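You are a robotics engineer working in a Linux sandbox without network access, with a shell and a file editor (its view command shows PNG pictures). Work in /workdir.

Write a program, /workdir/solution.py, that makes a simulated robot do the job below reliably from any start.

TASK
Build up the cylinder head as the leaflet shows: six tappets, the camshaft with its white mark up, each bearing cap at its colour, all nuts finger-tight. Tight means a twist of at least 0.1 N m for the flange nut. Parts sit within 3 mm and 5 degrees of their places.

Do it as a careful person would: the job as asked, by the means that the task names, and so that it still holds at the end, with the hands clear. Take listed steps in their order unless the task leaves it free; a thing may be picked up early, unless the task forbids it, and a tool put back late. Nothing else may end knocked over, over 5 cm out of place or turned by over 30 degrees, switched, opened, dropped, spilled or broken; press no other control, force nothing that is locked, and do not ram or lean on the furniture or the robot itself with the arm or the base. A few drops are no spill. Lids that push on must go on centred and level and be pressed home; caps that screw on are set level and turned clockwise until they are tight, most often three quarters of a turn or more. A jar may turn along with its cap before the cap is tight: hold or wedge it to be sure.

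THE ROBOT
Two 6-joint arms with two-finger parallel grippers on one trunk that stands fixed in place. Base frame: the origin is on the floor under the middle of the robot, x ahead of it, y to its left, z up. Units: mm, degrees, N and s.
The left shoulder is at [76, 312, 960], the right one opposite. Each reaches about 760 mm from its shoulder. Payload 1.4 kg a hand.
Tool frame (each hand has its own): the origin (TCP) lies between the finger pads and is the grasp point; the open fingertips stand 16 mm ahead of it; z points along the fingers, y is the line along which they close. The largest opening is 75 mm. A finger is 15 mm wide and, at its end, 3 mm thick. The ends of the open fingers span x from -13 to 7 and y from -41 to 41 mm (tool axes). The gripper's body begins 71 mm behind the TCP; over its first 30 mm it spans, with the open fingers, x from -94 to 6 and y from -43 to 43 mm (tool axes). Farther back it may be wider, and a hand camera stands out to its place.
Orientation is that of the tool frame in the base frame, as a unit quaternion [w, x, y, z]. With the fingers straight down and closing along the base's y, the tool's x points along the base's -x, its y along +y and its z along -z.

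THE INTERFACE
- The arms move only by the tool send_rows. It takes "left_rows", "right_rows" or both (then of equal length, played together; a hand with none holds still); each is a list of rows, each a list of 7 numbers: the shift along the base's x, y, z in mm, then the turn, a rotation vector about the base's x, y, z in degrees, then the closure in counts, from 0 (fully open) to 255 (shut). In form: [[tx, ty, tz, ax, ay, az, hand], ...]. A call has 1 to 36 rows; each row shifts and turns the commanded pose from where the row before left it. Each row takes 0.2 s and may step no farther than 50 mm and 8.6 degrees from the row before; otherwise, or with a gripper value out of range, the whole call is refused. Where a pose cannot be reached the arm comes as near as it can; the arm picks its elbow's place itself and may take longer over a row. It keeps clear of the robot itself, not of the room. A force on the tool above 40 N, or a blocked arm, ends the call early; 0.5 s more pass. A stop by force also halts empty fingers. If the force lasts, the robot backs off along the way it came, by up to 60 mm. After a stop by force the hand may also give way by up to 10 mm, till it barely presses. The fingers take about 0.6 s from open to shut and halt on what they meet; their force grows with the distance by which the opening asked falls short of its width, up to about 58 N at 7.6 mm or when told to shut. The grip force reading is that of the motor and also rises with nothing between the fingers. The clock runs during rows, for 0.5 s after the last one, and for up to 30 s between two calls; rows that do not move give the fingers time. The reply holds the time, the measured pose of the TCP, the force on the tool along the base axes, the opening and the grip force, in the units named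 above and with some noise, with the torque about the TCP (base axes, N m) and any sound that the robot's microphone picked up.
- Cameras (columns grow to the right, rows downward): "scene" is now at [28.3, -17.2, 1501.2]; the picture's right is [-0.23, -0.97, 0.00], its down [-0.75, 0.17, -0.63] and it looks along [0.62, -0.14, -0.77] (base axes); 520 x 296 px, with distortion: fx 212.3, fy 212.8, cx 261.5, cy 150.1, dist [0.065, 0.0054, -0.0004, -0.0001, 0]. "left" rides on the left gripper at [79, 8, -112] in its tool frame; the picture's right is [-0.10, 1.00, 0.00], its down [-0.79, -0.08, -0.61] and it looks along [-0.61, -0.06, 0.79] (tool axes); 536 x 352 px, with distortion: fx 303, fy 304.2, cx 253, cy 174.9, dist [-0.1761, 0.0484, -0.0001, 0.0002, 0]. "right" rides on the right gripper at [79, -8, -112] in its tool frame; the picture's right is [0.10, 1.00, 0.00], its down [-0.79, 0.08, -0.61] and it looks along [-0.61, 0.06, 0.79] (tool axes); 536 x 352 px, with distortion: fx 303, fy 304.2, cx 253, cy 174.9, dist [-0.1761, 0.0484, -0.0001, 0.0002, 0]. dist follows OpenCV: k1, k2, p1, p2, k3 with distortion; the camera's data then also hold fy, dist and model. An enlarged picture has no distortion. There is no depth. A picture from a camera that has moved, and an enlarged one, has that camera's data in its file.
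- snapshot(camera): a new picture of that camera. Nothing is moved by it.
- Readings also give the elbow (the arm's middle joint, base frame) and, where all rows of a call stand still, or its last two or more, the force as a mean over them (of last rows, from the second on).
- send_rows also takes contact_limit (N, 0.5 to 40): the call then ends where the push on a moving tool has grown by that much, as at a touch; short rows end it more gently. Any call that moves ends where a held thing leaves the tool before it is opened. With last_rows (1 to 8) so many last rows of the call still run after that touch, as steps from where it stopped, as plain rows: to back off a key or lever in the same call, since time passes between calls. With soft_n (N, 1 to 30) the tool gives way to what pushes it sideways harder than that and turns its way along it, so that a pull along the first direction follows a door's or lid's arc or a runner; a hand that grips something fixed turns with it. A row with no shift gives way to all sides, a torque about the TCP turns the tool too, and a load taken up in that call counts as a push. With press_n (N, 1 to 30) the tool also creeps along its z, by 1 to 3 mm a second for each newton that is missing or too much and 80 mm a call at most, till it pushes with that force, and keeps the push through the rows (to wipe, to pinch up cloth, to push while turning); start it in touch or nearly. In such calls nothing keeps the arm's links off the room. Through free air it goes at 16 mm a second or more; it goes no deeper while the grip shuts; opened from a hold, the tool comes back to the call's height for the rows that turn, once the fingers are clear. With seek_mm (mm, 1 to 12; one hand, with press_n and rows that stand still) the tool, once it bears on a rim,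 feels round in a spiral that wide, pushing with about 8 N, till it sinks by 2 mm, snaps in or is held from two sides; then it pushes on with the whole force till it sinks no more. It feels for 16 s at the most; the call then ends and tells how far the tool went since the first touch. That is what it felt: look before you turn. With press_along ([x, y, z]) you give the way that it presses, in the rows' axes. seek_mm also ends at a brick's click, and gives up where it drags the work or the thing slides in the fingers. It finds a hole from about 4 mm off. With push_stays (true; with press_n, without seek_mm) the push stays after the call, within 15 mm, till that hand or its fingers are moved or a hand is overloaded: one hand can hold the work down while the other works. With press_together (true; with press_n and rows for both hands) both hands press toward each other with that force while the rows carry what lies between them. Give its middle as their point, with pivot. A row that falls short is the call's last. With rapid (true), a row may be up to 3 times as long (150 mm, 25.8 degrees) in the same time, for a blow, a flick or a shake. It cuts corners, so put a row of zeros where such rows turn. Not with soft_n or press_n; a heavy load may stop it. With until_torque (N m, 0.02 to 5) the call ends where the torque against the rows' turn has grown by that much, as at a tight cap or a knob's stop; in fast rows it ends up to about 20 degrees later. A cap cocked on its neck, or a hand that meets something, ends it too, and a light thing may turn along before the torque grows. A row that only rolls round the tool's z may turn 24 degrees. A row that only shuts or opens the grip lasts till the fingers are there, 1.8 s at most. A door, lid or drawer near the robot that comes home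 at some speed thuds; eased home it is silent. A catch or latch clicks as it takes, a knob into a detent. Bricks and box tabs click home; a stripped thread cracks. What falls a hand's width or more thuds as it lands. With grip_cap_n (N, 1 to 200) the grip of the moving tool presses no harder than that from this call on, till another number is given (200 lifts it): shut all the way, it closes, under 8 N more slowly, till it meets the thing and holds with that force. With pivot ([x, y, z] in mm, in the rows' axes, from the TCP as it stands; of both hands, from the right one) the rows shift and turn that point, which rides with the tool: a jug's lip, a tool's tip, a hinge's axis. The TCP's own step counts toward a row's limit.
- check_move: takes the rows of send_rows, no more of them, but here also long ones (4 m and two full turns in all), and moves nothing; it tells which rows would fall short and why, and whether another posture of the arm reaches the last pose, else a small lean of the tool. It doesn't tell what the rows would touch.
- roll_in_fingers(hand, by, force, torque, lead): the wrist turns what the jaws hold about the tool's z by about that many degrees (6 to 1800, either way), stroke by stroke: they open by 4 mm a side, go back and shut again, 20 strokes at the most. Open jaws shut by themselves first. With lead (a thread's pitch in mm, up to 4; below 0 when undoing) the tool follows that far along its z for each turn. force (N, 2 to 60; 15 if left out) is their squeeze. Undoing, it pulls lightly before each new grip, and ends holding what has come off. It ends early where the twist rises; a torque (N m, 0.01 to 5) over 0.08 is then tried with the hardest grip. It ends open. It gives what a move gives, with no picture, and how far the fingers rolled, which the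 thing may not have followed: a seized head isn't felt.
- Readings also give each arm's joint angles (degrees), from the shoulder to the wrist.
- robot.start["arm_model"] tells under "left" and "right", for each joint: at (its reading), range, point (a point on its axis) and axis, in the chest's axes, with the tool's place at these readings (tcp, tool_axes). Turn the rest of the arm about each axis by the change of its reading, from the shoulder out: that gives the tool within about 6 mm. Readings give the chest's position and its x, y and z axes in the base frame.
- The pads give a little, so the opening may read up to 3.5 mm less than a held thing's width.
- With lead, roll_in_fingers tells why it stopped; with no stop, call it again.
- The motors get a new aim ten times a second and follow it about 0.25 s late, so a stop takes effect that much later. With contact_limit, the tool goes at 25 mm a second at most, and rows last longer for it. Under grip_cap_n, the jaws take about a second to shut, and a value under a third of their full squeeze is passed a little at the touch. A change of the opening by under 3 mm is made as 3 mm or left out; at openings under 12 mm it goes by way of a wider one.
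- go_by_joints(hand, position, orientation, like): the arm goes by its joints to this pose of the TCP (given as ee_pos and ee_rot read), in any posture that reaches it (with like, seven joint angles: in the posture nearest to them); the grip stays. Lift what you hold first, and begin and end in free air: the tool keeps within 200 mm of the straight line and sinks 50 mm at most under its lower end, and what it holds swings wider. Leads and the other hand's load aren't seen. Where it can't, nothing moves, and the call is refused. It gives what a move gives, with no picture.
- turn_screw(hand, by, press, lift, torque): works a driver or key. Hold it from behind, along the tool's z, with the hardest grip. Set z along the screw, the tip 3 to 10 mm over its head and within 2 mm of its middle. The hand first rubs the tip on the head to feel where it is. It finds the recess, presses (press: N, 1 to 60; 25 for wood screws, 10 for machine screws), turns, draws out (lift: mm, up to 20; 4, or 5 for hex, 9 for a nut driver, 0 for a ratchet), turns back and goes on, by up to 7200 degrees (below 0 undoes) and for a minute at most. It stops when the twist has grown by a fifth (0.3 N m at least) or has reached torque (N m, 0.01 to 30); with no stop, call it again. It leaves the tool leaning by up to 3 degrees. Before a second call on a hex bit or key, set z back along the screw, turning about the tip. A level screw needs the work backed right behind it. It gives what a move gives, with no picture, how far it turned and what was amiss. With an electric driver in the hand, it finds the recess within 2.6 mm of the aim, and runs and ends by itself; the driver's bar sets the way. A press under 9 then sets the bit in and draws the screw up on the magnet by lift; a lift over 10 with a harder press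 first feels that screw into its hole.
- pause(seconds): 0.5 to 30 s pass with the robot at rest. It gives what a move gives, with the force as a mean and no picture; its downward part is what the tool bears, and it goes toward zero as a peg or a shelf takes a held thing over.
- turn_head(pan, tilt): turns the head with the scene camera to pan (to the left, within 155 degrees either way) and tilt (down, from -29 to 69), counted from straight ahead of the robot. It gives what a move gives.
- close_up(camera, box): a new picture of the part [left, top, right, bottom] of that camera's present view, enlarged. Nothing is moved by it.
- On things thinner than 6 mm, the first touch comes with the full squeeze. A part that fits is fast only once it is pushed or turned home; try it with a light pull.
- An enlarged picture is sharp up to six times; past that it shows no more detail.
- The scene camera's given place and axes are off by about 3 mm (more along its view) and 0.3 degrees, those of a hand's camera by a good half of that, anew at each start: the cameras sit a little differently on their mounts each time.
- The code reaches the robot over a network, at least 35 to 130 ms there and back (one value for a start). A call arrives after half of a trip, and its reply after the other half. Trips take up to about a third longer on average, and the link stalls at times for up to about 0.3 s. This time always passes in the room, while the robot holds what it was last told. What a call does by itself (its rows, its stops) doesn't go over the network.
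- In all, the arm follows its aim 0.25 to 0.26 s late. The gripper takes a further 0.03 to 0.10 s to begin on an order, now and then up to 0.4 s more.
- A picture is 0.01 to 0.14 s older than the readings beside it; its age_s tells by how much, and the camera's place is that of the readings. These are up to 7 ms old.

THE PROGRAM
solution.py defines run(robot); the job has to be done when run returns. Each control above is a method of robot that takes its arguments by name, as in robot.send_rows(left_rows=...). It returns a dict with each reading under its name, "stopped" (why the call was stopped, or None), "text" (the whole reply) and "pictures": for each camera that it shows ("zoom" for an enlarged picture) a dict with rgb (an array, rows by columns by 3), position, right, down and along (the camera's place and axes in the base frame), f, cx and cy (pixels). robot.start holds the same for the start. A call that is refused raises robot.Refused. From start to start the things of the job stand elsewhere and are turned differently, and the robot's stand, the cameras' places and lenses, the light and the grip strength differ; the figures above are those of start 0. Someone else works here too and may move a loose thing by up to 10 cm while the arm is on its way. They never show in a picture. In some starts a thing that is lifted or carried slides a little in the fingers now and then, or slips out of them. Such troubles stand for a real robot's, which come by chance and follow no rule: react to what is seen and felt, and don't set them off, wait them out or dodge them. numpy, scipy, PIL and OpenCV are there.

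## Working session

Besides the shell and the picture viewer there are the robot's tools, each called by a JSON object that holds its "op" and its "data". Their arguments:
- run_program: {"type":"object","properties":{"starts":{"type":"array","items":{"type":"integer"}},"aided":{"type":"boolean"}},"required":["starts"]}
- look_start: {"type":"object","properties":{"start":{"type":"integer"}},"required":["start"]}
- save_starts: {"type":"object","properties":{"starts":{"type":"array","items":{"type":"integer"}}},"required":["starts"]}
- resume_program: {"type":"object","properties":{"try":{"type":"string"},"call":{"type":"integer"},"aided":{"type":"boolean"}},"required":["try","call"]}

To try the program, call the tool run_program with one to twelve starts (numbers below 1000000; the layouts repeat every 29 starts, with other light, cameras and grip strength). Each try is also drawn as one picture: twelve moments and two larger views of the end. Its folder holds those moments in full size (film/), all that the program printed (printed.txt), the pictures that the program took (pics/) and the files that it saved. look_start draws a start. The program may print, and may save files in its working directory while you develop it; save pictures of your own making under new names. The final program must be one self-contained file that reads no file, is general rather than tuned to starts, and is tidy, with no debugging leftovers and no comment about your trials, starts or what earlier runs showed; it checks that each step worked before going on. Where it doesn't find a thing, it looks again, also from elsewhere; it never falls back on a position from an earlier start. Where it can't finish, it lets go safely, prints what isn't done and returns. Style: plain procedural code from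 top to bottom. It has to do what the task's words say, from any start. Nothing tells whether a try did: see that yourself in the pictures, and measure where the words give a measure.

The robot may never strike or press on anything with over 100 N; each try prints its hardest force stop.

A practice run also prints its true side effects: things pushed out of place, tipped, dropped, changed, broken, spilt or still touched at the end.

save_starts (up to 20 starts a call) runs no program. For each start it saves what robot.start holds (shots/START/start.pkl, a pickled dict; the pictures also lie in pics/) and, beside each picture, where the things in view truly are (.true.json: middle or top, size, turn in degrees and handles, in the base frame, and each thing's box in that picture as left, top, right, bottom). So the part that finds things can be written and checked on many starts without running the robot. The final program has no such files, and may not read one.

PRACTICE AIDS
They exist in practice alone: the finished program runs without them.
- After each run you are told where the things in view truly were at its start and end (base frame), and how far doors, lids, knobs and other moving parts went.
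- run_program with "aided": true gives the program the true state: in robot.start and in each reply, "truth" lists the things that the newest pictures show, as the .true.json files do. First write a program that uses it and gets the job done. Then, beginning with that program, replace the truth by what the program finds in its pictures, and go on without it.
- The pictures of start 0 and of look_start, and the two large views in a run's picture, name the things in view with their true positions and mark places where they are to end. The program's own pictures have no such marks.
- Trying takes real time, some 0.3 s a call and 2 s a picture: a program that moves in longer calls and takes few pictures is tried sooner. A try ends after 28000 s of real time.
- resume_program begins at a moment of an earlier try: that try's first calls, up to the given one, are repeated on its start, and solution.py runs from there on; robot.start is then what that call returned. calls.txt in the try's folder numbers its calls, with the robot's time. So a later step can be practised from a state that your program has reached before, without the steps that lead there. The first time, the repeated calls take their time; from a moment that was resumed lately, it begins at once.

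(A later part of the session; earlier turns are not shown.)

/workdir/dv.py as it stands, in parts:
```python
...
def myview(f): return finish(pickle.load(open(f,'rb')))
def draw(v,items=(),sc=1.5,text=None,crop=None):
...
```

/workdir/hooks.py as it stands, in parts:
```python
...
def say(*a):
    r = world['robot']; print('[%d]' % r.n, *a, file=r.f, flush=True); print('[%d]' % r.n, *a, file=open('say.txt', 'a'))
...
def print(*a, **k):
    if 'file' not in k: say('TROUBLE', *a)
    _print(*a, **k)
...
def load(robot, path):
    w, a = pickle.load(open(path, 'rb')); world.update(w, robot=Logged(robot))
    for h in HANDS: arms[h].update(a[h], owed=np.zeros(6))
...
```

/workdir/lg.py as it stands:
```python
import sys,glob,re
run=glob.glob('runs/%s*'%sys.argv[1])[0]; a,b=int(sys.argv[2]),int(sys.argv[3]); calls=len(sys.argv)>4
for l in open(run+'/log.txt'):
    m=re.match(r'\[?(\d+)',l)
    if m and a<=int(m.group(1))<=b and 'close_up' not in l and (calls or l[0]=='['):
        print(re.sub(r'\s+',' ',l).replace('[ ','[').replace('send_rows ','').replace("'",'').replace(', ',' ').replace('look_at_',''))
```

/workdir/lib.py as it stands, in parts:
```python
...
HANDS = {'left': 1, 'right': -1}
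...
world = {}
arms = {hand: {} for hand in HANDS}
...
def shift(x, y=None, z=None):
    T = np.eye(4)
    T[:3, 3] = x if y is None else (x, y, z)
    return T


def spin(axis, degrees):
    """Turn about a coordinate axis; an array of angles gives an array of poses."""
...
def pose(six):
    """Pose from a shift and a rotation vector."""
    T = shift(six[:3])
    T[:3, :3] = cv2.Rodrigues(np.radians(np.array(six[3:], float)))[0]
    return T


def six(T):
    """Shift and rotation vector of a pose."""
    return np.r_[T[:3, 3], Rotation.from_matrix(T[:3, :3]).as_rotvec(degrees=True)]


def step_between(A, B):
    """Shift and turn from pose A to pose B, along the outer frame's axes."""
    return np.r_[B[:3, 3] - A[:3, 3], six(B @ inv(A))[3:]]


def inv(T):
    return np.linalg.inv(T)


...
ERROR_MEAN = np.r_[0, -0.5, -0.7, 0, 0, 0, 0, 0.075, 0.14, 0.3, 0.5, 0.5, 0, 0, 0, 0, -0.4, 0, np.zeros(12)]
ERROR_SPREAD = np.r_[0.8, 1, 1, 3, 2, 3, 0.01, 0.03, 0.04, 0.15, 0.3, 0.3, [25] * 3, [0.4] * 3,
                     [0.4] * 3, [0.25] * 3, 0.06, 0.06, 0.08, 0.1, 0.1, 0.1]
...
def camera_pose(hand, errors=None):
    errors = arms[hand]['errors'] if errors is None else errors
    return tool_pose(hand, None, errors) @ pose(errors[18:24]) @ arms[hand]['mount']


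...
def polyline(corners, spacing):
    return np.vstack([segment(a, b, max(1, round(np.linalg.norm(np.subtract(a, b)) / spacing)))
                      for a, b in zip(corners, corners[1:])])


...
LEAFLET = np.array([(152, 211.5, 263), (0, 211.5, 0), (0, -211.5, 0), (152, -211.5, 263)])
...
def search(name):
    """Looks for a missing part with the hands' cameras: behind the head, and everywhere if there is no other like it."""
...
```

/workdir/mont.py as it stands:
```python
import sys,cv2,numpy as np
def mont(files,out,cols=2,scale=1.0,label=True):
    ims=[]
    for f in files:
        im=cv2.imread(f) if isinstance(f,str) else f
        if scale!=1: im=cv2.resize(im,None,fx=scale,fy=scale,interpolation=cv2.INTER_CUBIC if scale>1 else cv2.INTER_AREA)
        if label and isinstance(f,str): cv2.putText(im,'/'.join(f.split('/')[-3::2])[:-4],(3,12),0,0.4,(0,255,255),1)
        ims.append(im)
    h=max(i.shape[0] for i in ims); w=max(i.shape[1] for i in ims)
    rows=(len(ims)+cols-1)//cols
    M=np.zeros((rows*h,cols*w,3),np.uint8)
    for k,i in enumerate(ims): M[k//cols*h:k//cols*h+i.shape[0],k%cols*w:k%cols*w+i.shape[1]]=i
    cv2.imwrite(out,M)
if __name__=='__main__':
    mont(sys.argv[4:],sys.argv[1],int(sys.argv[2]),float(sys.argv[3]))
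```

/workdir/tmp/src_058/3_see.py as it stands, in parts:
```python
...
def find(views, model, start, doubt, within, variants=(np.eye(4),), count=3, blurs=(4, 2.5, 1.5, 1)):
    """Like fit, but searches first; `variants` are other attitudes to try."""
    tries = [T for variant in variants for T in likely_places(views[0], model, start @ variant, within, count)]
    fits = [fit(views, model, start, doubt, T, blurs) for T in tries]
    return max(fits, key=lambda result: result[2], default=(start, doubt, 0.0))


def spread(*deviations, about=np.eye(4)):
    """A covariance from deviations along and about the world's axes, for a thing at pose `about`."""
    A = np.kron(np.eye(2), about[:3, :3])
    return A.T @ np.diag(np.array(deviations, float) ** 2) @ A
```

View /workdir/tmp/a.png

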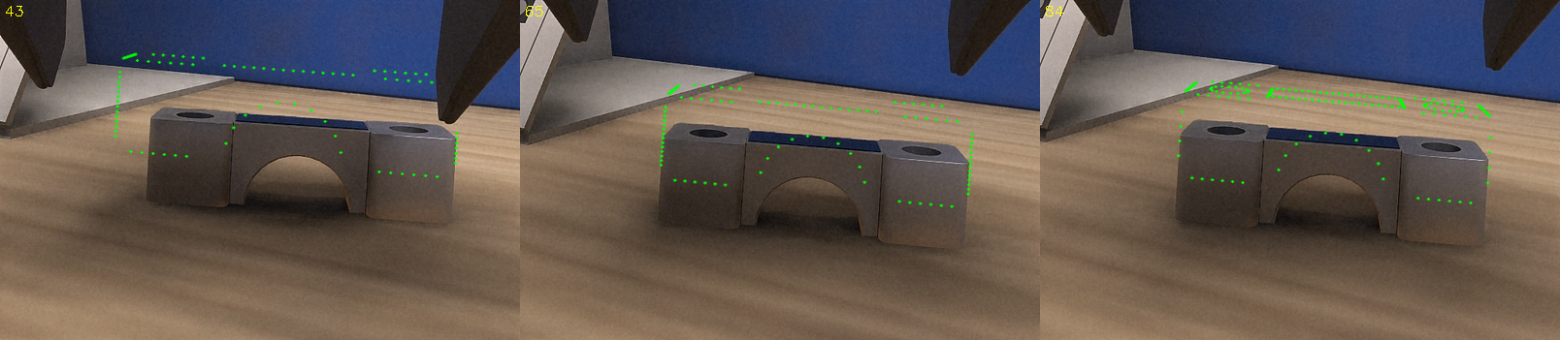

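```bash
cd /workdir; cat src/3_see.py; cat src/5_survey.py; cat > tmp/t21.py <<'E'
from dv import *
ims=[]
for n in (43,45,65,84):
    v=myview('runs/059_start225/my/%04d.pkl'%n)
    best=(0,)
    for dx in (0,7,14):
      for dz in (0,-4,-8):
        st=shift(201+dx,-232,-88+dz)@spin(2,109.5)
        T,_,s=find([v],cap_model,st,spread(15,15,15,3,3,6),6,[np.eye(4)])
        if s>best[0]: best=(s,T)
    print(n,v['rgb'].shape,v['f'],round(best[0],2),six(best[1]@spin(2,-109.5)), (inv(v['pose'])@best[1])[:3,3], v['read'][:3,3])
E
./py tmp/t21.py
```

```text
# ---------------------------------------------------------------- pictures

def camera_in_base(picture):
    u, _, v = np.linalg.svd(np.stack([picture['right'], picture['down'], picture['along']], 1))
    T = shift(picture['position'])
    T[:3, :3] = u @ v
    return T


def pixels(view, points):
    """Image places of points given in the camera's frame."""
    return points[..., :2] / np.maximum(points[..., 2:], 1) * view['f'] + view['centre']


def project(view, points):
    return pixels(view, apply(inv(view['pose']), points))


def blot(view, points):
    """Bars the part of a view that the hull of these points covers."""
    hull = cv2.convexHull(np.clip(project(view, points), -9000, 9000).astype(np.int32))
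    cv2.fillConvexPoly(view['barred'], hull, 1)


def take(camera, around=None, width=None):
    """An enlarged view, `width` mm wide, round a point; the whole view if none is given."""
    lens = world['lenses'][camera]
    rows, columns = lens['rgb'].shape[:2]
    box = [0, 0, columns, rows]
    if around is not None:
        at = apply(inv(world['scene'] if camera == 'scene' else camera_pose(camera)), around)
        u, v = at[:2] / at[2] * np.polyval([lens['dist'][1], lens['dist'][0], 1], min(1, (at[:2] ** 2).sum() / at[2] ** 2))
        half = np.clip(width / 2 * lens['f'] / at[2], columns / 12, columns / 2) * np.array([1, rows / columns])
        middle = np.clip((lens['cx'] + lens['f'] * u, lens['cy'] + lens['f'] * v), half, (columns, rows) - half)
        box = [int(round(edge)) for edge in (*(middle - half), *(middle + half))]
    picture = world['robot'].close_up(camera=camera, box=box)['pictures']['zoom']
    rgb = np.asarray(picture['rgb'], np.float32) / 255
    view = dict(camera=camera, f=picture['f'], centre=np.array([picture['cx'], picture['cy']]),
                rgb=rgb, smooth=cv2.GaussianBlur(np.sqrt(rgb), (0, 0), 0.7), barred=np.zeros(rgb.shape[:2], np.uint8))
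    if camera == 'scene':
        view['pose'] = world['scene'] = world['base'] @ camera_in_base(picture)
        return view
    view.update(pose=camera_pose(camera), tool=tool_pose(camera), gap=arms[camera]['gap'])
    for side, (a, b) in itertools.product((-1, 1), zip(FINGER, FINGER[1:])):
        blot(view, apply(view['tool'], [(x, side * (view['gap'] / 2 + y), z) for z, back, front, thick in (a, b)
                                        for x in (back - 1, front + 1) for y in (-0.7, thick + 1)]))
    blot(view, apply(view['tool'], list(itertools.product((-80, 10), (-65, 65), (-54, -100)))))
    return view


# ---------------------------------------------------------------- fitting outlines
# A model is a function that gives, for an eye at some place in the thing's own frame,
# the points of the edges in sight and the direction of the edge at each.

def segment(a, b, n):
    a, b = np.array(a, float), np.array(b, float)
    return np.c_[a + (np.arange(n)[:, None] + 0.7) / (n + 0.4) * (b - a), np.tile((b - a) / np.linalg.norm(b - a), (n, 1))]


def polyline(corners, spacing):
    return np.vstack([segment(a, b, max(1, round(np.linalg.norm(np.subtract(a, b)) / spacing)))
                      for a, b in zip(corners, corners[1:])])


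def rectangle(a, b, spacing):
    """The rectangle with these opposite corners, square to an axis."""
    axis = np.flatnonzero(np.not_equal(a, b))[0]
    c, d = list(a), list(b)
    c[axis], d[axis] = b[axis], a[axis]
    return polyline([a, c, b, d, a], spacing)


def arc(centre, radius, n, middle=0, span=360):
    a = np.radians(middle + span * ((np.arange(n) + 0.5) / n - 0.5))
    return np.c_[centre + radius * np.c_[np.cos(a), np.sin(a), 0 * a], -np.sin(a), np.cos(a), 0 * a]


def bearing(eye, centre=(0, 0)):
    return np.degrees(np.arctan2(eye[1] - centre[1], eye[0] - centre[0]))


def flanks(centre, radius, low, high, eye, n):
    """The two outlines of an upright cylinder."""
    off = np.degrees(np.arccos(min(1, radius / np.hypot(*(eye[:2] - centre)))))
    feet = arc((*centre, 0), radius, 2, bearing(eye, centre), 4 * off)[:, :3]
    return np.vstack([segment(foot + (0, 0, low), foot + (0, 0, high), n) for foot in feet])


def moved(T, edges):
    return np.c_[apply(T, edges[:, :3]), edges[:, 3:] @ T[:3, :3].T]


def in_sight(edges, eye, boxes):
    """Leaves out the points that lie behind boxes, each given by two opposite corners."""
    boxes, points = np.array(boxes, float), edges[:, None, :3]
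    ray = eye - points
    ray = np.where(np.abs(ray) < 1e-6, 1e-6, ray) / np.linalg.norm(ray, axis=2, keepdims=True)
    a = (np.minimum(boxes[:, :3], boxes[:, 3:]) + 0.3 - points) / ray
    b = (np.maximum(boxes[:, :3], boxes[:, 3:]) - 0.3 - points) / ray
    enter, leave = np.minimum(a, b).max(2), np.maximum(a, b).min(2)
    return edges[~((leave > np.maximum(enter, 0) + 0.5) & (leave > 2.5)).any(1)]


def past_disc(edges, eye, radius, low, high):
    """Leaves out the points that lie behind a disc round the z axis."""
    at, ray = edges[:, :3], eye - edges[:, :3] + 1e-6
    enter, leave = np.sort(((low + 0.3, high - 0.3) - at[:, 2:]) / ray[:, 2:], 1).clip(0).T
    nearest = np.clip(-(at * ray)[:, :2].sum(1) / (ray[:, :2] ** 2).sum(1), enter, leave)
    return edges[(leave == 0) | (np.linalg.norm((at + nearest[:, None] * ray)[:, :2], axis=1) > radius - 0.3)]


def outline_in(view, model, T):
    """A model's points that a view shows, with their image places and edge normals."""
    to_camera = inv(view['pose']) @ T
    edges = model(inv(to_camera)[:3, 3])
    seen = moved(to_camera, edges)
    uv = pixels(view, seen[:, :3])
    along = pixels(view, seen[:, :3] + 0.1 * seen[:, 3:]) - uv
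    length = np.linalg.norm(along, axis=1)
    size = np.array(view['barred'].shape[::-1])
    ok = (seen[:, 2] > 20) & (uv > 4).all(1) & (uv < size - 5).all(1) & (length * seen[:, 2] > 0.012 * view['f'])
    ok[ok] = view['barred'][uv[ok, 1].astype(int), uv[ok, 0].astype(int)] == 0
    return edges[ok, :3], uv[ok], along[ok, ::-1] * (-1, 1) / length[ok, None]


def sample(image, uv):
    uv = uv.astype(np.float32)
    return cv2.remap(image, uv[..., 0], uv[..., 1], cv2.INTER_LINEAR, borderMode=cv2.BORDER_REPLICATE)


def edges_near(view, uv, normal, reach_px):
    """The four strongest edges across each point: their offsets and how much each counts."""
    offsets = np.arange(-reach_px - 1, reach_px + 1.01, 0.5)
    across = uv[:, None] + offsets[:, None] * normal[:, None]
    profile = sum(sample(view['smooth'], across + k * normal[:, None, ::-1] * (1, -1)) for k in (-1.5, 0, 1.5)) / 3
    slope = np.linalg.norm(profile[:, 2:] - profile[:, :-2], axis=2)
    a, b, c = slope[:, :-2], slope[:, 1:-1], slope[:, 2:]
    strength = np.where((b >= c) & (b > a) & (b > 0.01), b, 0)
    offsets = offsets[2:-2] + 0.25 * (a - c) / np.minimum(a - 2 * b + c, -1e-9)
    best = np.argsort(-strength, 1)[:, :4]
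    strength = np.take_along_axis(strength, best, 1)
    return (np.where(strength > 0, np.take_along_axis(offsets, best, 1), 0),
            strength / (strength + 0.03) * np.sqrt(strength / (strength[:, :1] + 1e-9)))


def fit(views, model, start, doubt, T=None, blurs=(3, 1.7, 1), edge_error=0.0):
    """Draws a model onto the edges in the views, from pose T, held to `start` by `doubt`.

    Returns the pose, its covariance and the share of the outline that lies on edges."""
    T = start if T is None else T
    prior, information, support = inv(doubt), inv(doubt), 0.0
    for blur in blurs:
        found = []
        for view in views:
            points, uv, normal = outline_in(view, model, T)
            if len(points) > 3:
                offsets, worth = edges_near(view, uv, normal, int(2 * blur + 1.5))
                found.append((view, points, normal, (uv * normal).sum(1)[:, None] + offsets, worth))
        if not found:
            return T, doubt, 0.0
        for _ in range(4):
            information, pull, weights = prior, -prior @ six(inv(start) @ T), []
            for view, points, normal, targets, worth in found:
                to_camera = inv(view['pose']) @ T
                seen = apply(to_camera, points)
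                misses = targets - (pixels(view, seen) * normal).sum(1)[:, None]
                votes = worth * np.exp(-0.5 * (misses / blur) ** 2)
                miss, weight = misses[np.arange(len(votes)), votes.argmax(1)], votes.max(1)
                slope = np.c_[normal, -(normal * seen[:, :2]).sum(1) / seen[:, 2]] * view['f'] / seen[:, 2:] @ to_camera[:3, :3]
                J = np.c_[slope, np.radians(np.cross(points, slope))]
                sure = weight / (blur ** 2 + (edge_error * view['f'] / seen[:, 2]) ** 2)
                information = information + J.T * sure @ J
                pull = pull + J.T @ (sure * miss)
                weights.append(weight)
            T = T @ pose(np.linalg.solve(information, pull))
        support = np.concatenate(weights).mean()
    return T, inv(information), support


def likely_places(view, model, T, within, count):
    """Slides a model's outline over a view by up to `within` mm; the best poses."""
    points, uv, normal = outline_in(view, model, T)
    if len(points) < 8:
        return []
    scale = view['f'] / np.median(apply(inv(view['pose']) @ T, points)[:, 2])
    stride = max(1.5, within * scale / 22)
    soft = cv2.GaussianBlur(view['smooth'], (0, 0), 0.7 * stride)
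    grid = np.arange(-within * scale, within * scale + stride, stride)
    slides = np.stack(np.meshgrid(grid, grid), -1).reshape(-1, 2)
    thin = slice(None, None, len(points) // 200 + 1)
    at, across = uv[thin, None] + slides, stride * normal[thin, None]
    slope = np.linalg.norm(sample(soft, at + across) - sample(soft, at - across), axis=2)
    score = (slope / (slope + 0.05)).mean(0).reshape(len(grid), -1)
    peaks = np.flatnonzero(score == cv2.dilate(score, np.ones((3, 3))))
    peaks = peaks[np.argsort(-score.flat[peaks])[:count]]
    return [shift(view['pose'][:3, :2] @ slides[k] / scale) @ T for k in peaks]


def find(views, model, start, doubt, within, variants=(np.eye(4),), count=3, blurs=(4, 2.5, 1.5, 1)):
    """Like fit, but searches first; `variants` are other attitudes to try."""
    tries = [T for variant in variants for T in likely_places(views[0], model, start @ variant, within, count)]
    fits = [fit(views, model, start, doubt, T, blurs) for T in tries]
    return max(fits, key=lambda result: result[2], default=(start, doubt, 0.0))


def spread(*deviations, about=np.eye(4)):
    """A covariance from deviations along and about the world's axes, for a thing at pose `about`."""
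    A = np.kron(np.eye(2), about[:3, :3])
    return A.T @ np.diag(np.array(deviations, float) ** 2) @ A


# ---------------------------------------------------------------- finding the things

def paint(rgb, colour):
    """How plainly pixels show a mark's colour, from 0 to 1."""
    r, g, b = np.moveaxis(np.log(rgb + 0.03), -1, 0)
    lead = {'red': r - g - 0.35, 'yellow': np.minimum(g - b - 0.5, 0.8 - r + g), 'blue': b - r - 0.15}[colour]
    return np.clip(lead / 0.4, 0, 1)


def head_guesses(view):
    """Poses at which the head's six colour marks would match the view."""
    grid = np.stack(np.meshgrid(np.arange(330, 800, 2.5), np.arange(-330, 330, 2.5), [826.0], indexing='ij'), -1)[:, :, 0]
    guesses = []
    for yaw in (0, -5, 5, -10, 10):
        score = np.mean([np.sqrt(paint(sample(view['rgb'], project(view, grid + apply(spin(2, yaw), (x, y, z)))), colour))
                         for colour, y in BEARINGS.items() for x, z in ((-33.3, 16.2), (-49.2, 4.7))], 0)
        score = cv2.GaussianBlur(score, (0, 0), 1.5)
        guesses.append((score.max(), shift(grid.reshape(-1, 3)[score.argmax()]) @ spin(2, yaw)))
    return [T for score, T in sorted(guesses, key=lambda guess: -guess[0])[:2]]


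def wake(robot):
    world.update(robot=robot, base=np.eye(4), lenses=dict(robot.start['pictures']), parts=[], fixtures={}, failures=[])
    for hand, arm in arms.items():
        arm.update(part=None, load=0.0, load_at=np.zeros(3), asked=OPEN, owed=np.zeros(6), lead=np.array([-LEAD, LEAD]), kick=np.array([KICK, KICK]),
                   mount=inv(read_pose(robot.start, hand)) @ camera_in_base(robot.start['pictures'][hand]))
        arm['errors'], arm['doubt'] = first_errors(hand)
    note(robot.start)
    for arm in arms.values():
        arm['aim'] = arm['q']


def parked(hand):
    return inverse(hand, shift(230, 500 * HANDS[hand], 1020) @ reach(0, 0))


def find_head():
    """Finds the head with the scene camera and makes its frame the world's."""
    for pan, tilt in ((0, 57), (10, 52), (-10, 52), (0, 62)):
        note(world['robot'].turn_head(pan=pan, tilt=tilt))
        take('scene')
        for guess in head_guesses(take('scene', (540, 0, 830), 900)):
            T, _, support = find([take('scene', guess[:3, 3] - (0, 0, 20), 400)], head_model, guess, spread(10, 10, 6, 0.3, 0.3, 4), 12)
            if support > 0.45:
                world.update(base=inv(T), scene=inv(T) @ world['scene'], fixtures={'robot': (inv(T), ROBOT_SOLIDS)})
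                return
    raise Trouble('the cylinder head is not in sight')


def find_fingers(hand):
    """Sets the hand camera's mount by where the open fingers show in its picture."""
    view = take(hand, apply(tool_pose(hand), (5, 0, 5)), 130)
    view['barred'][:] = 0
    T, _, support = find([view], fingers_model, view['tool'], spread(2.5, 2.5, 2.5, 0.1, 0.1, 0.1), 6)
    if support > 0.5:
        arms[hand]['mount'] = inv(T) @ view['tool'] @ arms[hand]['mount']
    return support > 0.5


def sight_head(hand, views, within=0):
    """Refines an arm's errors from views of the head, all taken where the arm now stands."""
    arm = arms[hand]
    camera = camera_pose(hand)
    J = np.array([six(camera @ inv(camera_pose(hand, arm['errors'] + d))) for d in 0.01 * np.eye(30)]).T / 0.01
    doubt = J @ arm['doubt'] @ J.T
    if within:
        rolls = [camera @ spin(2, a) @ inv(camera) for a in ((0, -3, 3, -6, 6) if within > 20 else (0,))]
        T, left, support = find(views, head_model, np.eye(4), doubt, within, rolls)
    else:
        T, left, support = fit(views, head_model, np.eye(4), doubt, blurs=(5, 3, 1.7, 1), edge_error=0.6)
    if support < 0.4:
        return support
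    gain, truly = arm['doubt'] @ J.T @ inv(doubt), inv(T) @ camera
    for _ in range(3):
        arm['errors'] = arm['errors'] + gain @ six(camera_pose(hand) @ inv(truly))
    arm['doubt'] = arm['doubt'] - gain @ (doubt - left) @ gain.T
    for view in views:
        view.update(pose=camera_pose(hand), tool=tool_pose(hand))
    return support


def find_head_again(hand):
    if sight_head(hand, [take(hand)], 18) < 0.4:
        raise Trouble('the %s hand does not see the head' % hand)
43 (351, 536, 3) 794.5 0.69 [ 220.79 -233.43  -90.68   -0.28   -0.36    2.05] [-12.7  -46.65 173.92] [ 594.3 -285.1  780.4]
45 (351, 536, 3) 1010.2 0.68 [ 214.75 -233.39  -95.47   -0.27   -0.59    0.04] [ -1.88 -57.59 161.26] [ 600.9 -286.9  781.2]
65 (351, 536, 3) 748.7 0.7 [ 215.66 -233.72  -95.38   -0.29   -0.53   -0.14] [-10.16 -60.34 163.5 ] [ 599.  -284.2  785.9]
84 (351, 536, 3) 766.6 0.69 [ 215.32 -233.29  -94.46   -0.12   -0.61    0.28] [ -7.5  -61.11 166.06] [ 597.  -285.7  787.9]
```

```bash
cd /workdir; cat > tmp/t20.py <<'E'
from dv import *
w,a=pickle.load(open('runs/059_start225/states/0036.pkl','rb')); world.update(w)
for h in HANDS: arms[h].update(a[h])
p=world['parts'][0]; hand='right'; arm=arms[hand]
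v=myview('runs/059_start225/my/0065.pkl'); arm['q']=v['q']
camera=camera_pose(hand); print(six(camera),six(v['pose']))
seen=shift(215.66,-233.72,-95.38)@pose([0,0,0,-.29,-.53,-.14])@spin(2,109.5)
def miss(e): return step_between(camera_pose(hand,e)@inv(camera)@seen,p['pose'])
J=np.array([miss(arm['errors'])-miss(arm['errors']+d) for d in .01*np.eye(30)]).T/.01
S=J@arm['doubt']@J.T; print('pred sd',np.sqrt(np.diag(S)))
S=S+spread(2,2,1,1,1,3); m=miss(arm['errors']); print(m,'chi',m@inv(S)@m)
G=arm['doubt']@J.T@inv(S); e=arm['errors']+G@m; print(arm['errors']); print(e); print(miss(e))
for r in sorted(glob.glob('runs/04[5-8]*/states'))[:40]:
    f=sorted(glob.glob(r+'/*.pkl'))[-1]; w,a=pickle.load(open(f,'rb'))
    if int(f[-8:-4])>600: print(f[5:18],*[(a[h]['errors'][[1,2,3]].round(1),a[h]['errors'][[7,8,9]].round(2),a[h]['errors'][12:15].round()) for h in HANDS])
E
./py tmp/t20.py | sed 's/array//g'
```

```text
[  58.21 -285.43  -40.48   51.98   85.79   83.91] [  58.21 -285.43  -40.48   51.98   85.79   83.91]
pred sd [2.22 2.91 2.61 0.3  0.29 0.24]
[-14.54   2.7    7.38   0.3    0.54   0.16] chi 65.49141199436991
[ -0.68  -1.1   -2.3   -4.61  -1.15   0.19  -0.     0.07   0.13   0.27   0.55   0.5  -29.68  -0.35 -10.29  -0.    -0.51  -0.21   0.12   0.15  -0.05   0.03  -0.02  -0.05  -0.    -0.     0.     0.
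   0.     0.  ]
[ -0.9    0.26  -1.42  -6.52  -1.7    0.18  -0.     0.02   0.13   0.31   0.5    0.5  -33.55  -0.82  -2.98  -0.49  -0.79  -0.27  -0.05   0.17  -0.14  -0.08   0.08  -0.06   0.07  -0.06  -0.02   0.05
  -0.08   0.03]
[-11.83   5.19   2.41   0.35   0.99  -0.22]
048_start174/ (([-0.5, -0.7,  2.1]), ([0.07, 0.14, 0.18]), ([ 8., -2., -5.])) (([ 0.3, -0.3,  0.8]), ([0.04, 0.08, 0.23]), ([ 7.,  0., -2.]))
048_start177/ (([ 0.6, -0.4,  2.2]), ([0.07, 0.05, 0.29]), ([ 5., -4., -5.])) (([ 0.5, -2.9,  5.6]), ([0.08, 0.13, 0.1 ]), ([10., -6., -9.]))
048_start181/ (([-0.3, -0.9,  0.2]), ([0.05, 0.14, 0.46]), ([ 2., -4., -2.])) (([ 0.4,  0.2, -2. ]), ([0.03, 0.08, 0.2 ]), ([-5.,  2.,  1.]))
048_start183/ (([ 0.2, -1. ,  1.7]), ([0.03, 0.12, 0.34]), ([ 8., -3., -3.])) (([ 0.2, -0.1, -0.2]), ([0.04, 0.08, 0.19]), ([ 3., -1., -1.]))
048_start189/ (([ 0.4, -0.9,  1.6]), ([0.05, 0.15, 0.28]), ([ 2., -1., -2.])) (([ 0.4, -0.5,  0.1]), ([0.03, 0.09, 0.15]), ([-5.,  3.,  1.]))
048_start195/ (([ 0.4,  0.2, -0.3]), ([0.05, 0.07, 0.23]), ([ 2., -0., -5.])) (([ 0.1, -1.7,  4. ]), ([0.08, 0.14, 0.29]), ([ 13.,  -1., -10.]))
```

```bash
cd /workdir; cat > tmp/t22.py <<'E'
import glob,re,numpy as np
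num=lambda s:[float(x) for x in re.findall(r'-?\d+\.?\d*(?:e-?\d+)?',s)]
rows=[]
for f in sorted(glob.glob('runs/04[0-9]*/say.txt')+glob.glob('runs/05*/say.txt')):
    plan=None; head=None
    for l in open(f):
        w=l.split()
        if len(w)<3: continue
        if w[1]=='find_head': head=num(l.split('find_head')[1])[:2]
        if w[1]=='route' and '=====' in l and 'lean' not in l and 'camshaft' not in l:
            m=re.search(r'===== (.*?) \[(.*?)\] -> .*\] (left|right) az (-?\d+) tilt (-?\d+)',l); plan=m and (m[1],num(m[2]),m[3],int(m[4]),int(m[5]))
        if w[1]=='look_at' and plan and head:
            v=num(l.split('look_at')[1]); s=1 if plan[2]=='left' else -1
            if v[0]>.55:
                r=np.array(plan[1])+head-(60,300*s); d=np.array(v[1:3])-plan[1]; u=r/np.linalg.norm(r)
                rows.append((np.linalg.norm(r),d@u,v[3]-{'t':-76,'p':-79,'u':-82.5}[plan[0][-1] if plan[0][-2:]!='ut' else 'u'],plan[4],f[5:17],plan[0],plan[2]))
            plan=None
for r in sorted(rows):
    if r[0]>560: print('%.0f radial %.1f z %.1f tilt %d'%r[:4],*r[4:])
a=np.array([r[:4] for r in rows])
for lo in range(200,600,50):
    k=(a[:,0]>=lo)&(a[:,0]<lo+50)
    if k.any(): print(lo,k.sum(),a[k,1].mean().round(1),a[k,1].std().round(1),a[k,2].mean().round(1),a[k,2].std().round(1))
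E
N=100 ./py tmp/t22.py
```

```text
561 radial 1.7 z -2.6 tilt 30 041_start146 nut right
566 radial 0.1 z -2.7 tilt 38 041_start148 red cap right
571 radial 2.6 z -3.7 tilt 38 048_start177 red cap right
581 radial -0.3 z -0.4 tilt 25 048_start195 tappet left
583 radial 1.5 z -2.4 tilt 30 041_start156 nut right
584 radial 0.5 z -0.6 tilt 38 041_start164 yellow cap right
593 radial 2.0 z -2.2 tilt 38 041_start145 nut right
596 radial -2.8 z -1.2 tilt 55 048_start174 tappet left
596 radial 1.6 z -1.4 tilt 45 041_start146 tappet left
596 radial 2.0 z -1.8 tilt 38 048_start174 nut right
600 radial -9.7 z 0.8 tilt 55 041_start145 tappet left
606 radial 0.3 z -1.7 tilt 50 041_start164 blue cap right
606 radial 0.3 z -0.6 tilt 38 048_start183 blue cap right
608 radial 0.7 z -2.0 tilt 38 041_start164 nut right
615 radial 2.9 z -2.1 tilt 38 041_start160 nut right
618 radial 1.3 z -2.2 tilt 38 041_start156 nut right
621 radial 1.9 z -1.8 tilt 50 048_start180 tappet left
629 radial 2.3 z -2.2 tilt 50 041_start151 tappet left
629 radial 0.9 z -2.3 tilt 50 041_start164 tappet left
630 radial 6.5 z -1.6 tilt 45 041_start167 tappet right
635 radial 0.2 z -1.7 tilt 50 048_start181 tappet left
636 radial 4.3 z -1.8 tilt 45 041_start160 nut right
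643 radial -0.2 z -2.0 tilt 50 048_start181 tappet left
653 radial -0.3 z -2.3 tilt 50 048_start181 tappet left
655 radial 0.8 z -2.8 tilt 50 041_start146 tappet left
657 radial 1.3 z -1.3 tilt 50 048_start174 tappet left
672 radial 13.9 z -6.5 tilt 55 059_start225 blue cap right
672 radial 14.2 z -7.4 tilt 55 059_start225 blue cap right
681 radial 1.9 z -2.1 tilt 50 041_start145 nut right
689 radial -0.8 z -2.5 tilt 55 048_start181 tappet left
691 radial -0.2 z -0.9 tilt 55 041_start160 red cap right
693 radial 0.3 z -0.4 tilt 55 048_start189 red cap right
696 radial 2.6 z -2.7 tilt 55 048_start195 red cap right
697 radial -0.0 z -2.1 tilt 55 041_start151 yellow cap right
697 radial -2.2 z -2.1 tilt 55 048_start174 yellow cap right
698 radial 0.6 z -2.0 tilt 55 041_start151 yellow cap right
698 radial 1.4 z -2.1 tilt 55 041_start151 yellow cap right
699 radial 0.9 z -2.8 tilt 55 041_start151 yellow cap right
700 radial -0.3 z -0.8 tilt 55 041_start145 yellow cap right
711 radial 3.1 z -3.2 tilt 58 048_start177 tappet left
715 radial 0.5 z -2.5 tilt 58 041_start148 tappet left
200 3 2.0 1.0 -2.1 0.4
250 10 2.3 1.1 -1.4 1.3
300 12 2.4 1.7 -1.1 0.8
350 16 1.6 1.6 -1.5 1.2
400 45 2.2 1.9 -1.7 1.0
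450 31 2.3 1.8 -0.9 1.2
500 28 1.4 1.1 -1.3 1.2
550 14 0.7 1.4 -2.1 1.0
```

```bash
cd /workdir; cat > tmp/t21.py <<'E'
from dv import *
ims=[]
for n in (103,114,115,156):
    v=myview('runs/059_start225/my/%04d.pkl'%n); v['barred'][:]=0
    best=(0,)
    for dx in (0,7,14):
      for dz in (0,-4,-8):
        st=shift(201+dx,-232,-88+dz)@spin(2,109.5)
        T,_,s=find([v],cap_model,st,spread(15,15,15,3,3,6),6,[np.eye(4)])
        if s>best[0]: best=(s,T)
    print(n,v['camera'],v['q'],round(best[0],2),six(best[1]@spin(2,-109.5)), (inv(v['pose'])@best[1])[:3,3], v['read'][:3,3]-v['pose'][:3,3]-(525,0,829))
for n in sorted(glob.glob('runs/059_start225/my/*.pkl')):
    v=myview(n)
    if v['camera']=='right' and v['n'] in (29,33,43,65,113,147,155,163,177,184): print(v['n'],v['q'].round(),step_between(shift(-525,0,-829)@v['read'],v['pose']))
E
./py tmp/t21.py;  C=330 N=120 ./py lg.py 059_start225 60 64 c
```

```text
103 left [  3.84  38.    85.42  30.02  57.22 -45.28] 0.6 [ 203.96 -236.01  -89.58   -0.02   -0.88    0.25] [-41.57 -17.76 626.07] [-4.2  -4.41 -0.54]
114 right [  0.27  44.81  81.84  38.63  57.54 -53.41] 0.69 [ 201.68 -229.51  -89.14    0.68   -1.01   -0.15] [-172.89  -78.38  254.74] [13.54  3.83 -2.05]
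115 right [  0.27  44.81  81.84  38.63  57.54 -53.41] 0.71 [ 201.47 -229.78  -89.42    0.65   -1.     -0.15] [-172.81  -78.71  254.48] [13.84  3.93 -2.05]
156 right [  7.36  22.08 110.1   25.02  87.28  -7.62] 0.67 [ 202.28 -230.78  -87.8     0.25   -1.19   -0.12] [-77.02 -17.87 433.81] [13.54 -1.82  1.71]
29 [30. 28. 80. 47. 92.  4.] [-5.37  2.27 -0.66 -0.12  0.41  0.24]
33 [ 26.  47.  52.  65.  77. -32.] [-18.12   7.19  -2.89   3.8   -5.37  -0.36]
43 [  3.  78.  38.  19.  78. -10.] [-15.08  -1.95   2.23   1.05  -6.24   0.01]
65 [  4.  78.  37.  18.  77. -10.] [-15.79  -1.23   2.62   1.11  -6.08   0.06]
113 [  0.  45.  82.  39.  58. -53.] [-12.09  -4.74   0.33   1.02  -6.69  -0.83]
147 [ -8.  21. 110.  59.  72.  80.] [-18.77  -3.34   4.36   0.03  -7.34  -1.27]
155 [  7.  22. 110.  25.  87.  -8.] [-14.6    2.15  -2.46   2.23  -6.84  -0.52]
163 [-10.  63.  55.  41.  64. -44.] [-13.97  -5.32   2.34   0.34  -6.53  -0.36]
177 [ 28.  39.  64.  49. 107.  21.] [-16.92   8.13  -0.67   4.05  -5.45  -0.16]
184 [ 28.  41.  68.  44. 107.  22.] [-15.6    9.09  -0.73   4.29  -5.63  -0.41]
60 {right_rows: 19} t 77.8 ([724.5 -227.4 783.1] [8.5 0.4 -2.1] [-0.02 0.04 -0.02] 74.9 0.0 [4 81 0 27 28 77 -10]) [stops so far: 2 stopped in row 19 (right hand): the arm was blocked; the commanded pose is now the measured one] 
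61 go_by_joints {hand: right position: [734.0473482213506 -225.25371941632162 810.9389731565168] like: [3.6829422869933968 76.58662856487858 0.0 31.846090673593643 23.02681912695787 76.64489567139323 -9.571733901583544] orientation: [0.41315852862187963 -0.1519741095074384 0.8938662949551143 0.08489373951971617]} t 78.7 ([735.2 
62 pause {seconds: 4} t 83.2 [stops so far: 2] 
63 pause {seconds: 0.5} t 84.3 [stops so far: 2] 
64 {right_rows: 5} t 85.9 ([724.6 -230.3 769.1] [-5.5 -0.6 0.7] [0.0 0.09 -0.02] 74.9 0.1 [4 78 0 37 18 77 -10]) [stops so far: 2] 
```

```bash
cd /workdir; cat > tmp/t21.py <<'E'
from dv import *
ims=[]
for n in (65,):
    v=myview('runs/059_start225/my/%04d.pkl'%n)
    ims.append(draw(v,[(cap_model,shift(215.66,-233.72,-95.38)@pose([0,0,0,-.29,-.53,-.14])@spin(2,109.5)),(cap_model,shift(201,-232,-88)@spin(2,109.5))],sc=2.0,text=n))
cv2.imwrite('tmp/a.png',ims[0])
E
./py tmp/t21.py; grep -h "look_at \|route\|TROUBLE" runs/05[0-6]_start196/say.txt | tail -20 | cut -c1-200; grep -n "blue" runs/048_start196/say.txt | head; ls runs/059_start225/pics | sed -n 1,200p | tr '\n' ' ' | cut -c1-1500
```

```text
452:[516] STEP blue cap (0, -80) 796.5
453:[517] route ===== blue cap [ 201. -231.] -> [0. 0.] right az 20 tilt 55 via [-163.    1.] cost 62 RESCUE
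454:[517] route ===== blue cap [ 201. -231.] -> [  0. -80.] right az 20 tilt 55 via [-163.    1.] cost 99
455:[518] TROUBLE At the blue cap: the right arm did not get there: stopped in row 19 (right hand): the arm was blocked; the commanded pose is now the measured one
460:[523] TROUBLE At the blue cap: the right arm did not get there: stopped in row 19 (right hand): the arm was blocked; the commanded pose is now the measured one
463:[531] route ===== blue cap [ 201. -231.] -> [0. 0.] right az 20 tilt 55 via [-163.    1.] cost 74 RESCUE
464:[531] route ===== blue cap [ 201. -231.] -> [  0. -80.] right az 20 tilt 55 via [-163.    1.] cost 112
465:[532] TROUBLE At the blue cap: the right arm did not get there: stopped in row 19 (right hand): the arm was blocked; the commanded pose is now the measured one
472:[545] route ===== blue cap [ 201. -231.] -> [0. 0.] right az 20 tilt 55 via [-163.    1.] cost 83 RESCUE
473:[545] route ===== blue cap [ 201. -231.] -> [  0. -80.] right az 20 tilt 55 via [-163.    1.] cost 120
000_left.json 000_left.png 000_right.json 000_right.png 000_scene.json 000_scene.png 004_zoom.json 004_zoom.png 005_zoom.json 005_zoom.png 006_zoom.json 006_zoom.png 007_zoom.json 007_zoom.png 008_zoom.json 008_zoom.png 010_zoom.json 010_zoom.png 011_zoom.json 011_zoom.png 012_zoom.json 012_zoom.png 013_zoom.json 013_zoom.png 014_zoom.json 014_zoom.png 015_zoom.json 015_zoom.png 019_zoom.json 019_zoom.png 022_zoom.json 022_zoom.png 029_zoom.json 029_zoom.png 034_zoom.json 034_zoom.png 039_zoom.json 039_zoom.png 044_zoom.json 044_zoom.png 052_zoom.json 052_zoom.png 055_zoom.json 055_zoom.png 063_zoom.json 063_zoom.png 064_zoom.json 064_zoom.png 065_zoom.json 065_zoom.png 066_zoom.json 066_zoom.png 067_zoom.json 067_zoom.png 068_zoom.json 068_zoom.png 069_zoom.json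 069_zoom.png 070_zoom.json 070_zoom.png 078_zoom.json 078_zoom.png 086_zoom.json 086_zoom.png 087_zoom.json 087_zoom.png 088_zoom.json 088_zoom.png 089_zoom.json 089_zoom.png 090_zoom.json 090_zoom.png 091_zoom.json 091_zoom.png 092_zoom.json 092_zoom.png 093_zoom.json 093_zoom.png 101_zoom.json 101_zoom.png 110_zoom.json 110_zoom.png 111_zoom.json 111_zoom.png 112_zoom.json 112_zoom.png 113_zoom.json 113_zoom.png 114_zoom.json 114_zoom.png 115_zoom.json 115_zoom.png 116_zoom.json 116_zoom.png 117_zoom.json 117_zoom.png 122_zoom.json 122_zoom.png 123_zoom.json 123_zoom.png 124_zoom.json 124_zoom.png 125_zoom.json 125_zoom.png 127_zoom.json 127_zoom.png 128_zoom.json 128_zoom.png 135_zoom.json 135_zoom.png 136_zoom.jsgrep: runs/05[0-6]_start196/say.txt: No such file or directory
```

View /workdir/tmp/a.png

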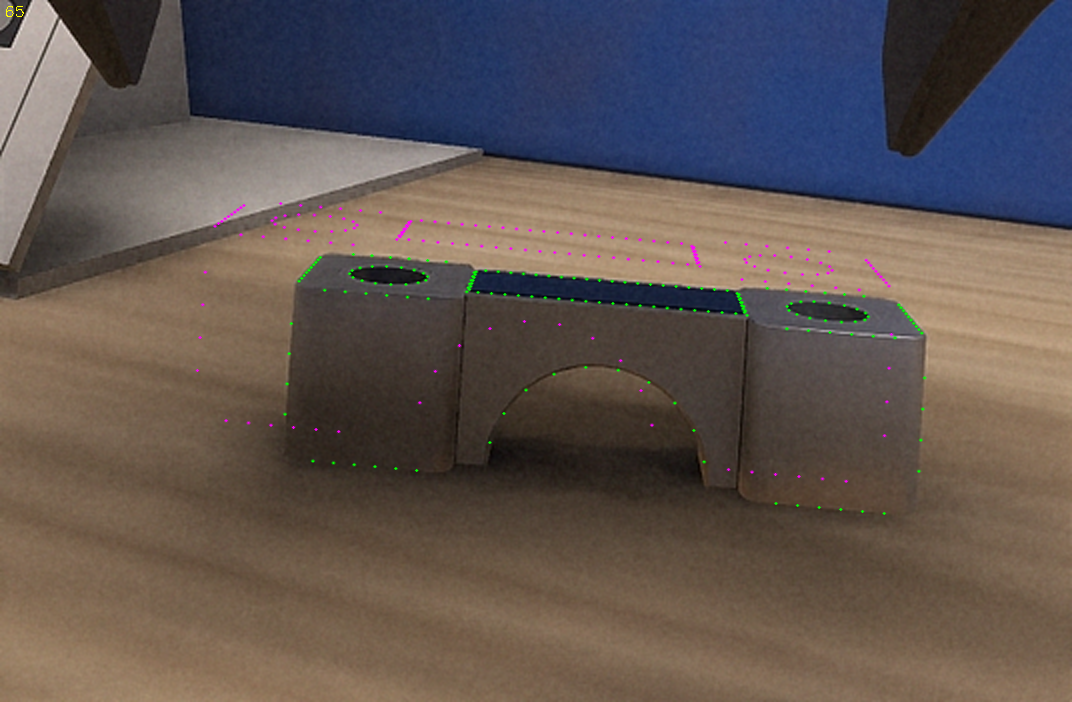

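```bash
cd /workdir; cat > tmp/t23.py <<'E'
from dv import *
from scipy.optimize import least_squares
w,a=pickle.load(open('runs/059_start225/states/0036.pkl','rb')); world.update(w); world['parts']=[]
for h in HANDS: arms[h].update(a[h])
hand='right'; arm=arms[hand]; obs=[]
cap=shift(201,-232,-88)@spin(2,110)
for n,model,T0,w in [(29,head_model,np.eye(4),30),(33,head_model,np.eye(4),8),(113,head_model,np.eye(4),8),(147,head_model,np.eye(4),8),(155,head_model,np.eye(4),8),(177,head_model,np.eye(4),8),(114,cap_model,cap,8),(65,cap_model,cap,8),(45,cap_model,cap,8),(84,cap_model,cap,8),(163,cap_model,shift(85,-351,-88)@spin(2,55),8)]:
    v=myview('runs/059_start225/my/%04d.pkl'%n); arm['q']=v['q']; st=camera_pose(hand) if n==29 else v['pose']; v['pose']=st
    S=shift(14,-2,-7)@T0 if n in(65,45,84) else T0
    T,cov,s=find([v],model,S,spread(10,10,10,3,3,3),8,[np.eye(4)])
    if model is cap_model: cov=cov+spread(.7,.7,.3,.1,.1,.5)
    obs.append((n,v['q'],inv(v['pose'])@T,T0,np.linalg.cholesky(inv(cov+spread(.3,.3,.3,.1,.1,.1))).T)); print(n,round(s,2),six(inv(T0)@T))
def res(e,prior,show=False):
    out=[]
    for n,q,M,T0,L in obs:
        arm['q']=q; m=six(inv(T0)@camera_pose(hand,e)@M); out.append(L@m)
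        if show: print(' ',n,m.round(1),round(np.linalg.norm(L@m),1))
    return np.r_[np.concatenate(out),(e-ERROR_MEAN)/prior]
for name,ch in (('usual',{}),('free joints, no base shift',{1:9,2:9,3:9,12:3,13:3,14:3}),('all free',{1:9,2:9,3:9,7:.3,8:.5,9:1})):
    prior=ERROR_SPREAD.copy()
    for k,x in ch.items(): prior[k]=x
    r=least_squares(res,arm['errors'],args=(prior,)); print(name,round(2*r.cost),r.x[:18]); res(r.x,prior,True)
E
N=80 ./py tmp/t23.py
```

```text
29 0.71 [ 0.08 -1.41 -0.2  -0.14 -0.03 -0.1 ]
33 0.67 [0.05 2.98 0.35 0.02 0.16 0.2 ]
113 0.64 [ 1.4  -1.24 -3.67  0.23 -0.32  0.05]
147 0.79 [-2.95  4.57 -0.47 -0.78  0.11  0.23]
155 0.69 [-1.9   0.62 -1.28 -0.1  -0.09  0.13]
177 0.76 [-1.66 -0.7  -0.82 -0.23  0.    0.09]
114 0.69 [ 2.11 -1.48 -1.14 -1.18 -0.3  -0.64]
65 0.69 [ -6.64 -13.2   -7.38  -0.44   0.32  -0.06]
45 0.68 [ -6.01 -12.45  -7.47  -0.46   0.45  -0.45]
84 0.69 [ -6.1  -13.03  -6.46  -0.54   0.32  -0.23]
163 0.68 [-0.1  -1.33 -2.78  0.12 -0.34 -0.3 ]
usual 758 [ -0.2    4.87  -2.42  -7.88  -1.2    1.14   0.    -0.09   0.16   0.64  -0.3    0.5  -38.38  -7.45   9.55  -0.19  -2.17  -0.1 ]
  29 [-0.4 -0.4  0.7 -0.8  0.2 -0.5] 7.0
  33 [-0.   2.2  0.7 -0.6 -0.1 -0.3] 9.7
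  113 [-0.6 -2.3  1.   0.3 -0.1 -0.2] 4.8
  147 [-1.6 -1.5  3.9 -0.3  0.3  0. ] 3.8
  155 [-1.7 -1.9  0.6 -0.2  0.5 -0.3] 7.3
  177 [-1.8  0.5  0.9 -0.5 -0.1 -0.3] 7.2
  114 [-1.   1.4 -0.1 -0.9  0.  -0.9] 3.6
  65 [-4.  -7.2 -1.5 -0.6 -0.1 -0.1] 10.9
  45 [-3.3 -6.2 -1.5 -0.7 -0.  -0.5] 9.9
  84 [-3.5 -7.1 -0.6 -0.7 -0.1 -0.3] 10.2
  163 [-3.1  0.8 -0.9  0.  -0.3 -0.6] 5.4
free joints, no base shift 847 [  1.78   4.92  -2.6   -7.6   -1.18   1.1   -0.    -0.09   0.17   0.63  -0.19   0.5  -27.27  -4.69   8.54  -0.12  -2.26  -2.15]
  29 [-0.3 -0.4  0.6 -0.8  0.2 -0.5] 7.1
  33 [-0.1  2.1  0.8 -0.6 -0.1 -0.3] 9.4
  113 [-0.5 -2.2  1.1  0.3 -0.  -0.2] 4.7
  147 [-1.2 -1.3  3.5 -0.4  0.3  0. ] 3.8
  155 [-1.6 -1.6  0.4 -0.2  0.6 -0.2] 6.9
  177 [-1.9  0.4  0.9 -0.6 -0.1 -0.3] 7.4
  114 [-0.9  1.2 -0.3 -0.9 -0.  -0.9] 3.6
  65 [-4.1 -7.3 -1.5 -0.6 -0.1 -0.1] 11.1
  45 [-3.4 -6.4 -1.4 -0.7 -0.  -0.5] 10.1
  84 [-3.6 -7.3 -0.5 -0.7 -0.1 -0.3] 10.4
  163 [-3.   1.  -0.9  0.1 -0.4 -0.5] 5.4
all free 649 [ -0.12   7.09  -5.11  -8.17  -0.85   1.    -0.    -0.19   0.6    0.32  -0.13   0.5  -40.45  -8.09  16.94   0.15  -2.27  -0.09]
  29 [-0.3 -0.4  0.  -0.9  0.3 -0.4] 7.6
  33 [ 0.3  2.4  1.4 -0.6 -0.1 -0.2] 10.6
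  113 [-0.7 -2.5  1.1  0.3 -0.  -0.1] 5.1
  147 [-1.3 -1.6  3.8 -0.4  0.5  0.2] 4.1
  155 [-1.5 -2.   0.4 -0.2  0.7 -0.2] 7.7
  177 [-1.8  0.5  0.7 -0.6 -0.1 -0.3] 7.2
  114 [-0.9  1.1 -0.3 -0.9 -0.  -0.8] 3.4
  65 [-3.2 -6.  -1.2 -0.8 -0.2 -0.2] 9.3
  45 [-2.5 -5.1 -1.1 -0.9 -0.1 -0.6] 8.3
  84 [-2.7 -6.  -0.2 -0.9 -0.2 -0.3] 8.7
  163 [-3.5  1.4 -1.4  0.1 -0.4 -0.5] 6.6
```

```bash
cd /workdir; cat > tmp/t21.py <<'E'
from dv import *
w,a=pickle.load(open('runs/059_start225/states/0036.pkl','rb')); world.update(w)
L=world['fixtures']['leaflet'][0]
ims=[]
for n in (43,65):
    v=myview('runs/059_start225/my/%04d.pkl'%n); v['barred'][:]=0
    d=shift(14.6,-1.7,-7.4)
    pts=polyline([*LEAFLET, LEAFLET[0]], 3)[:,:3]
    ims.append(draw(v,[(pts,d@L),(pts,L)],sc=1.4,text=n))
cv2.imwrite('tmp/a.png',np.hstack(ims))
E
./py tmp/t21.py; ls runs/059_start225/film; sed -n 36,48p runs/059_start225/calls.txt
```

```text
00_0s.png
01_17s.png
02_34s.png
03_59s.png
04_83s.png
05_107s.png
06_127s.png
07_153s.png
08_186s.png
09_239s.png
10_284s.png
11_326s.png
36 39.8 s go_by_joints
37 39.8 s close_up
38 46.2 s send_rows
39 47.0 s go_by_joints
40 51.6 s pause
41 52.7 s pause
42 54.3 s send_rows
43 54.4 s close_up
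44 58.7 s send_rows
45 58.8 s close_up
46 59.7 s send_rows
47 61.3 s send_rows
48 65.7 s send_rows
```

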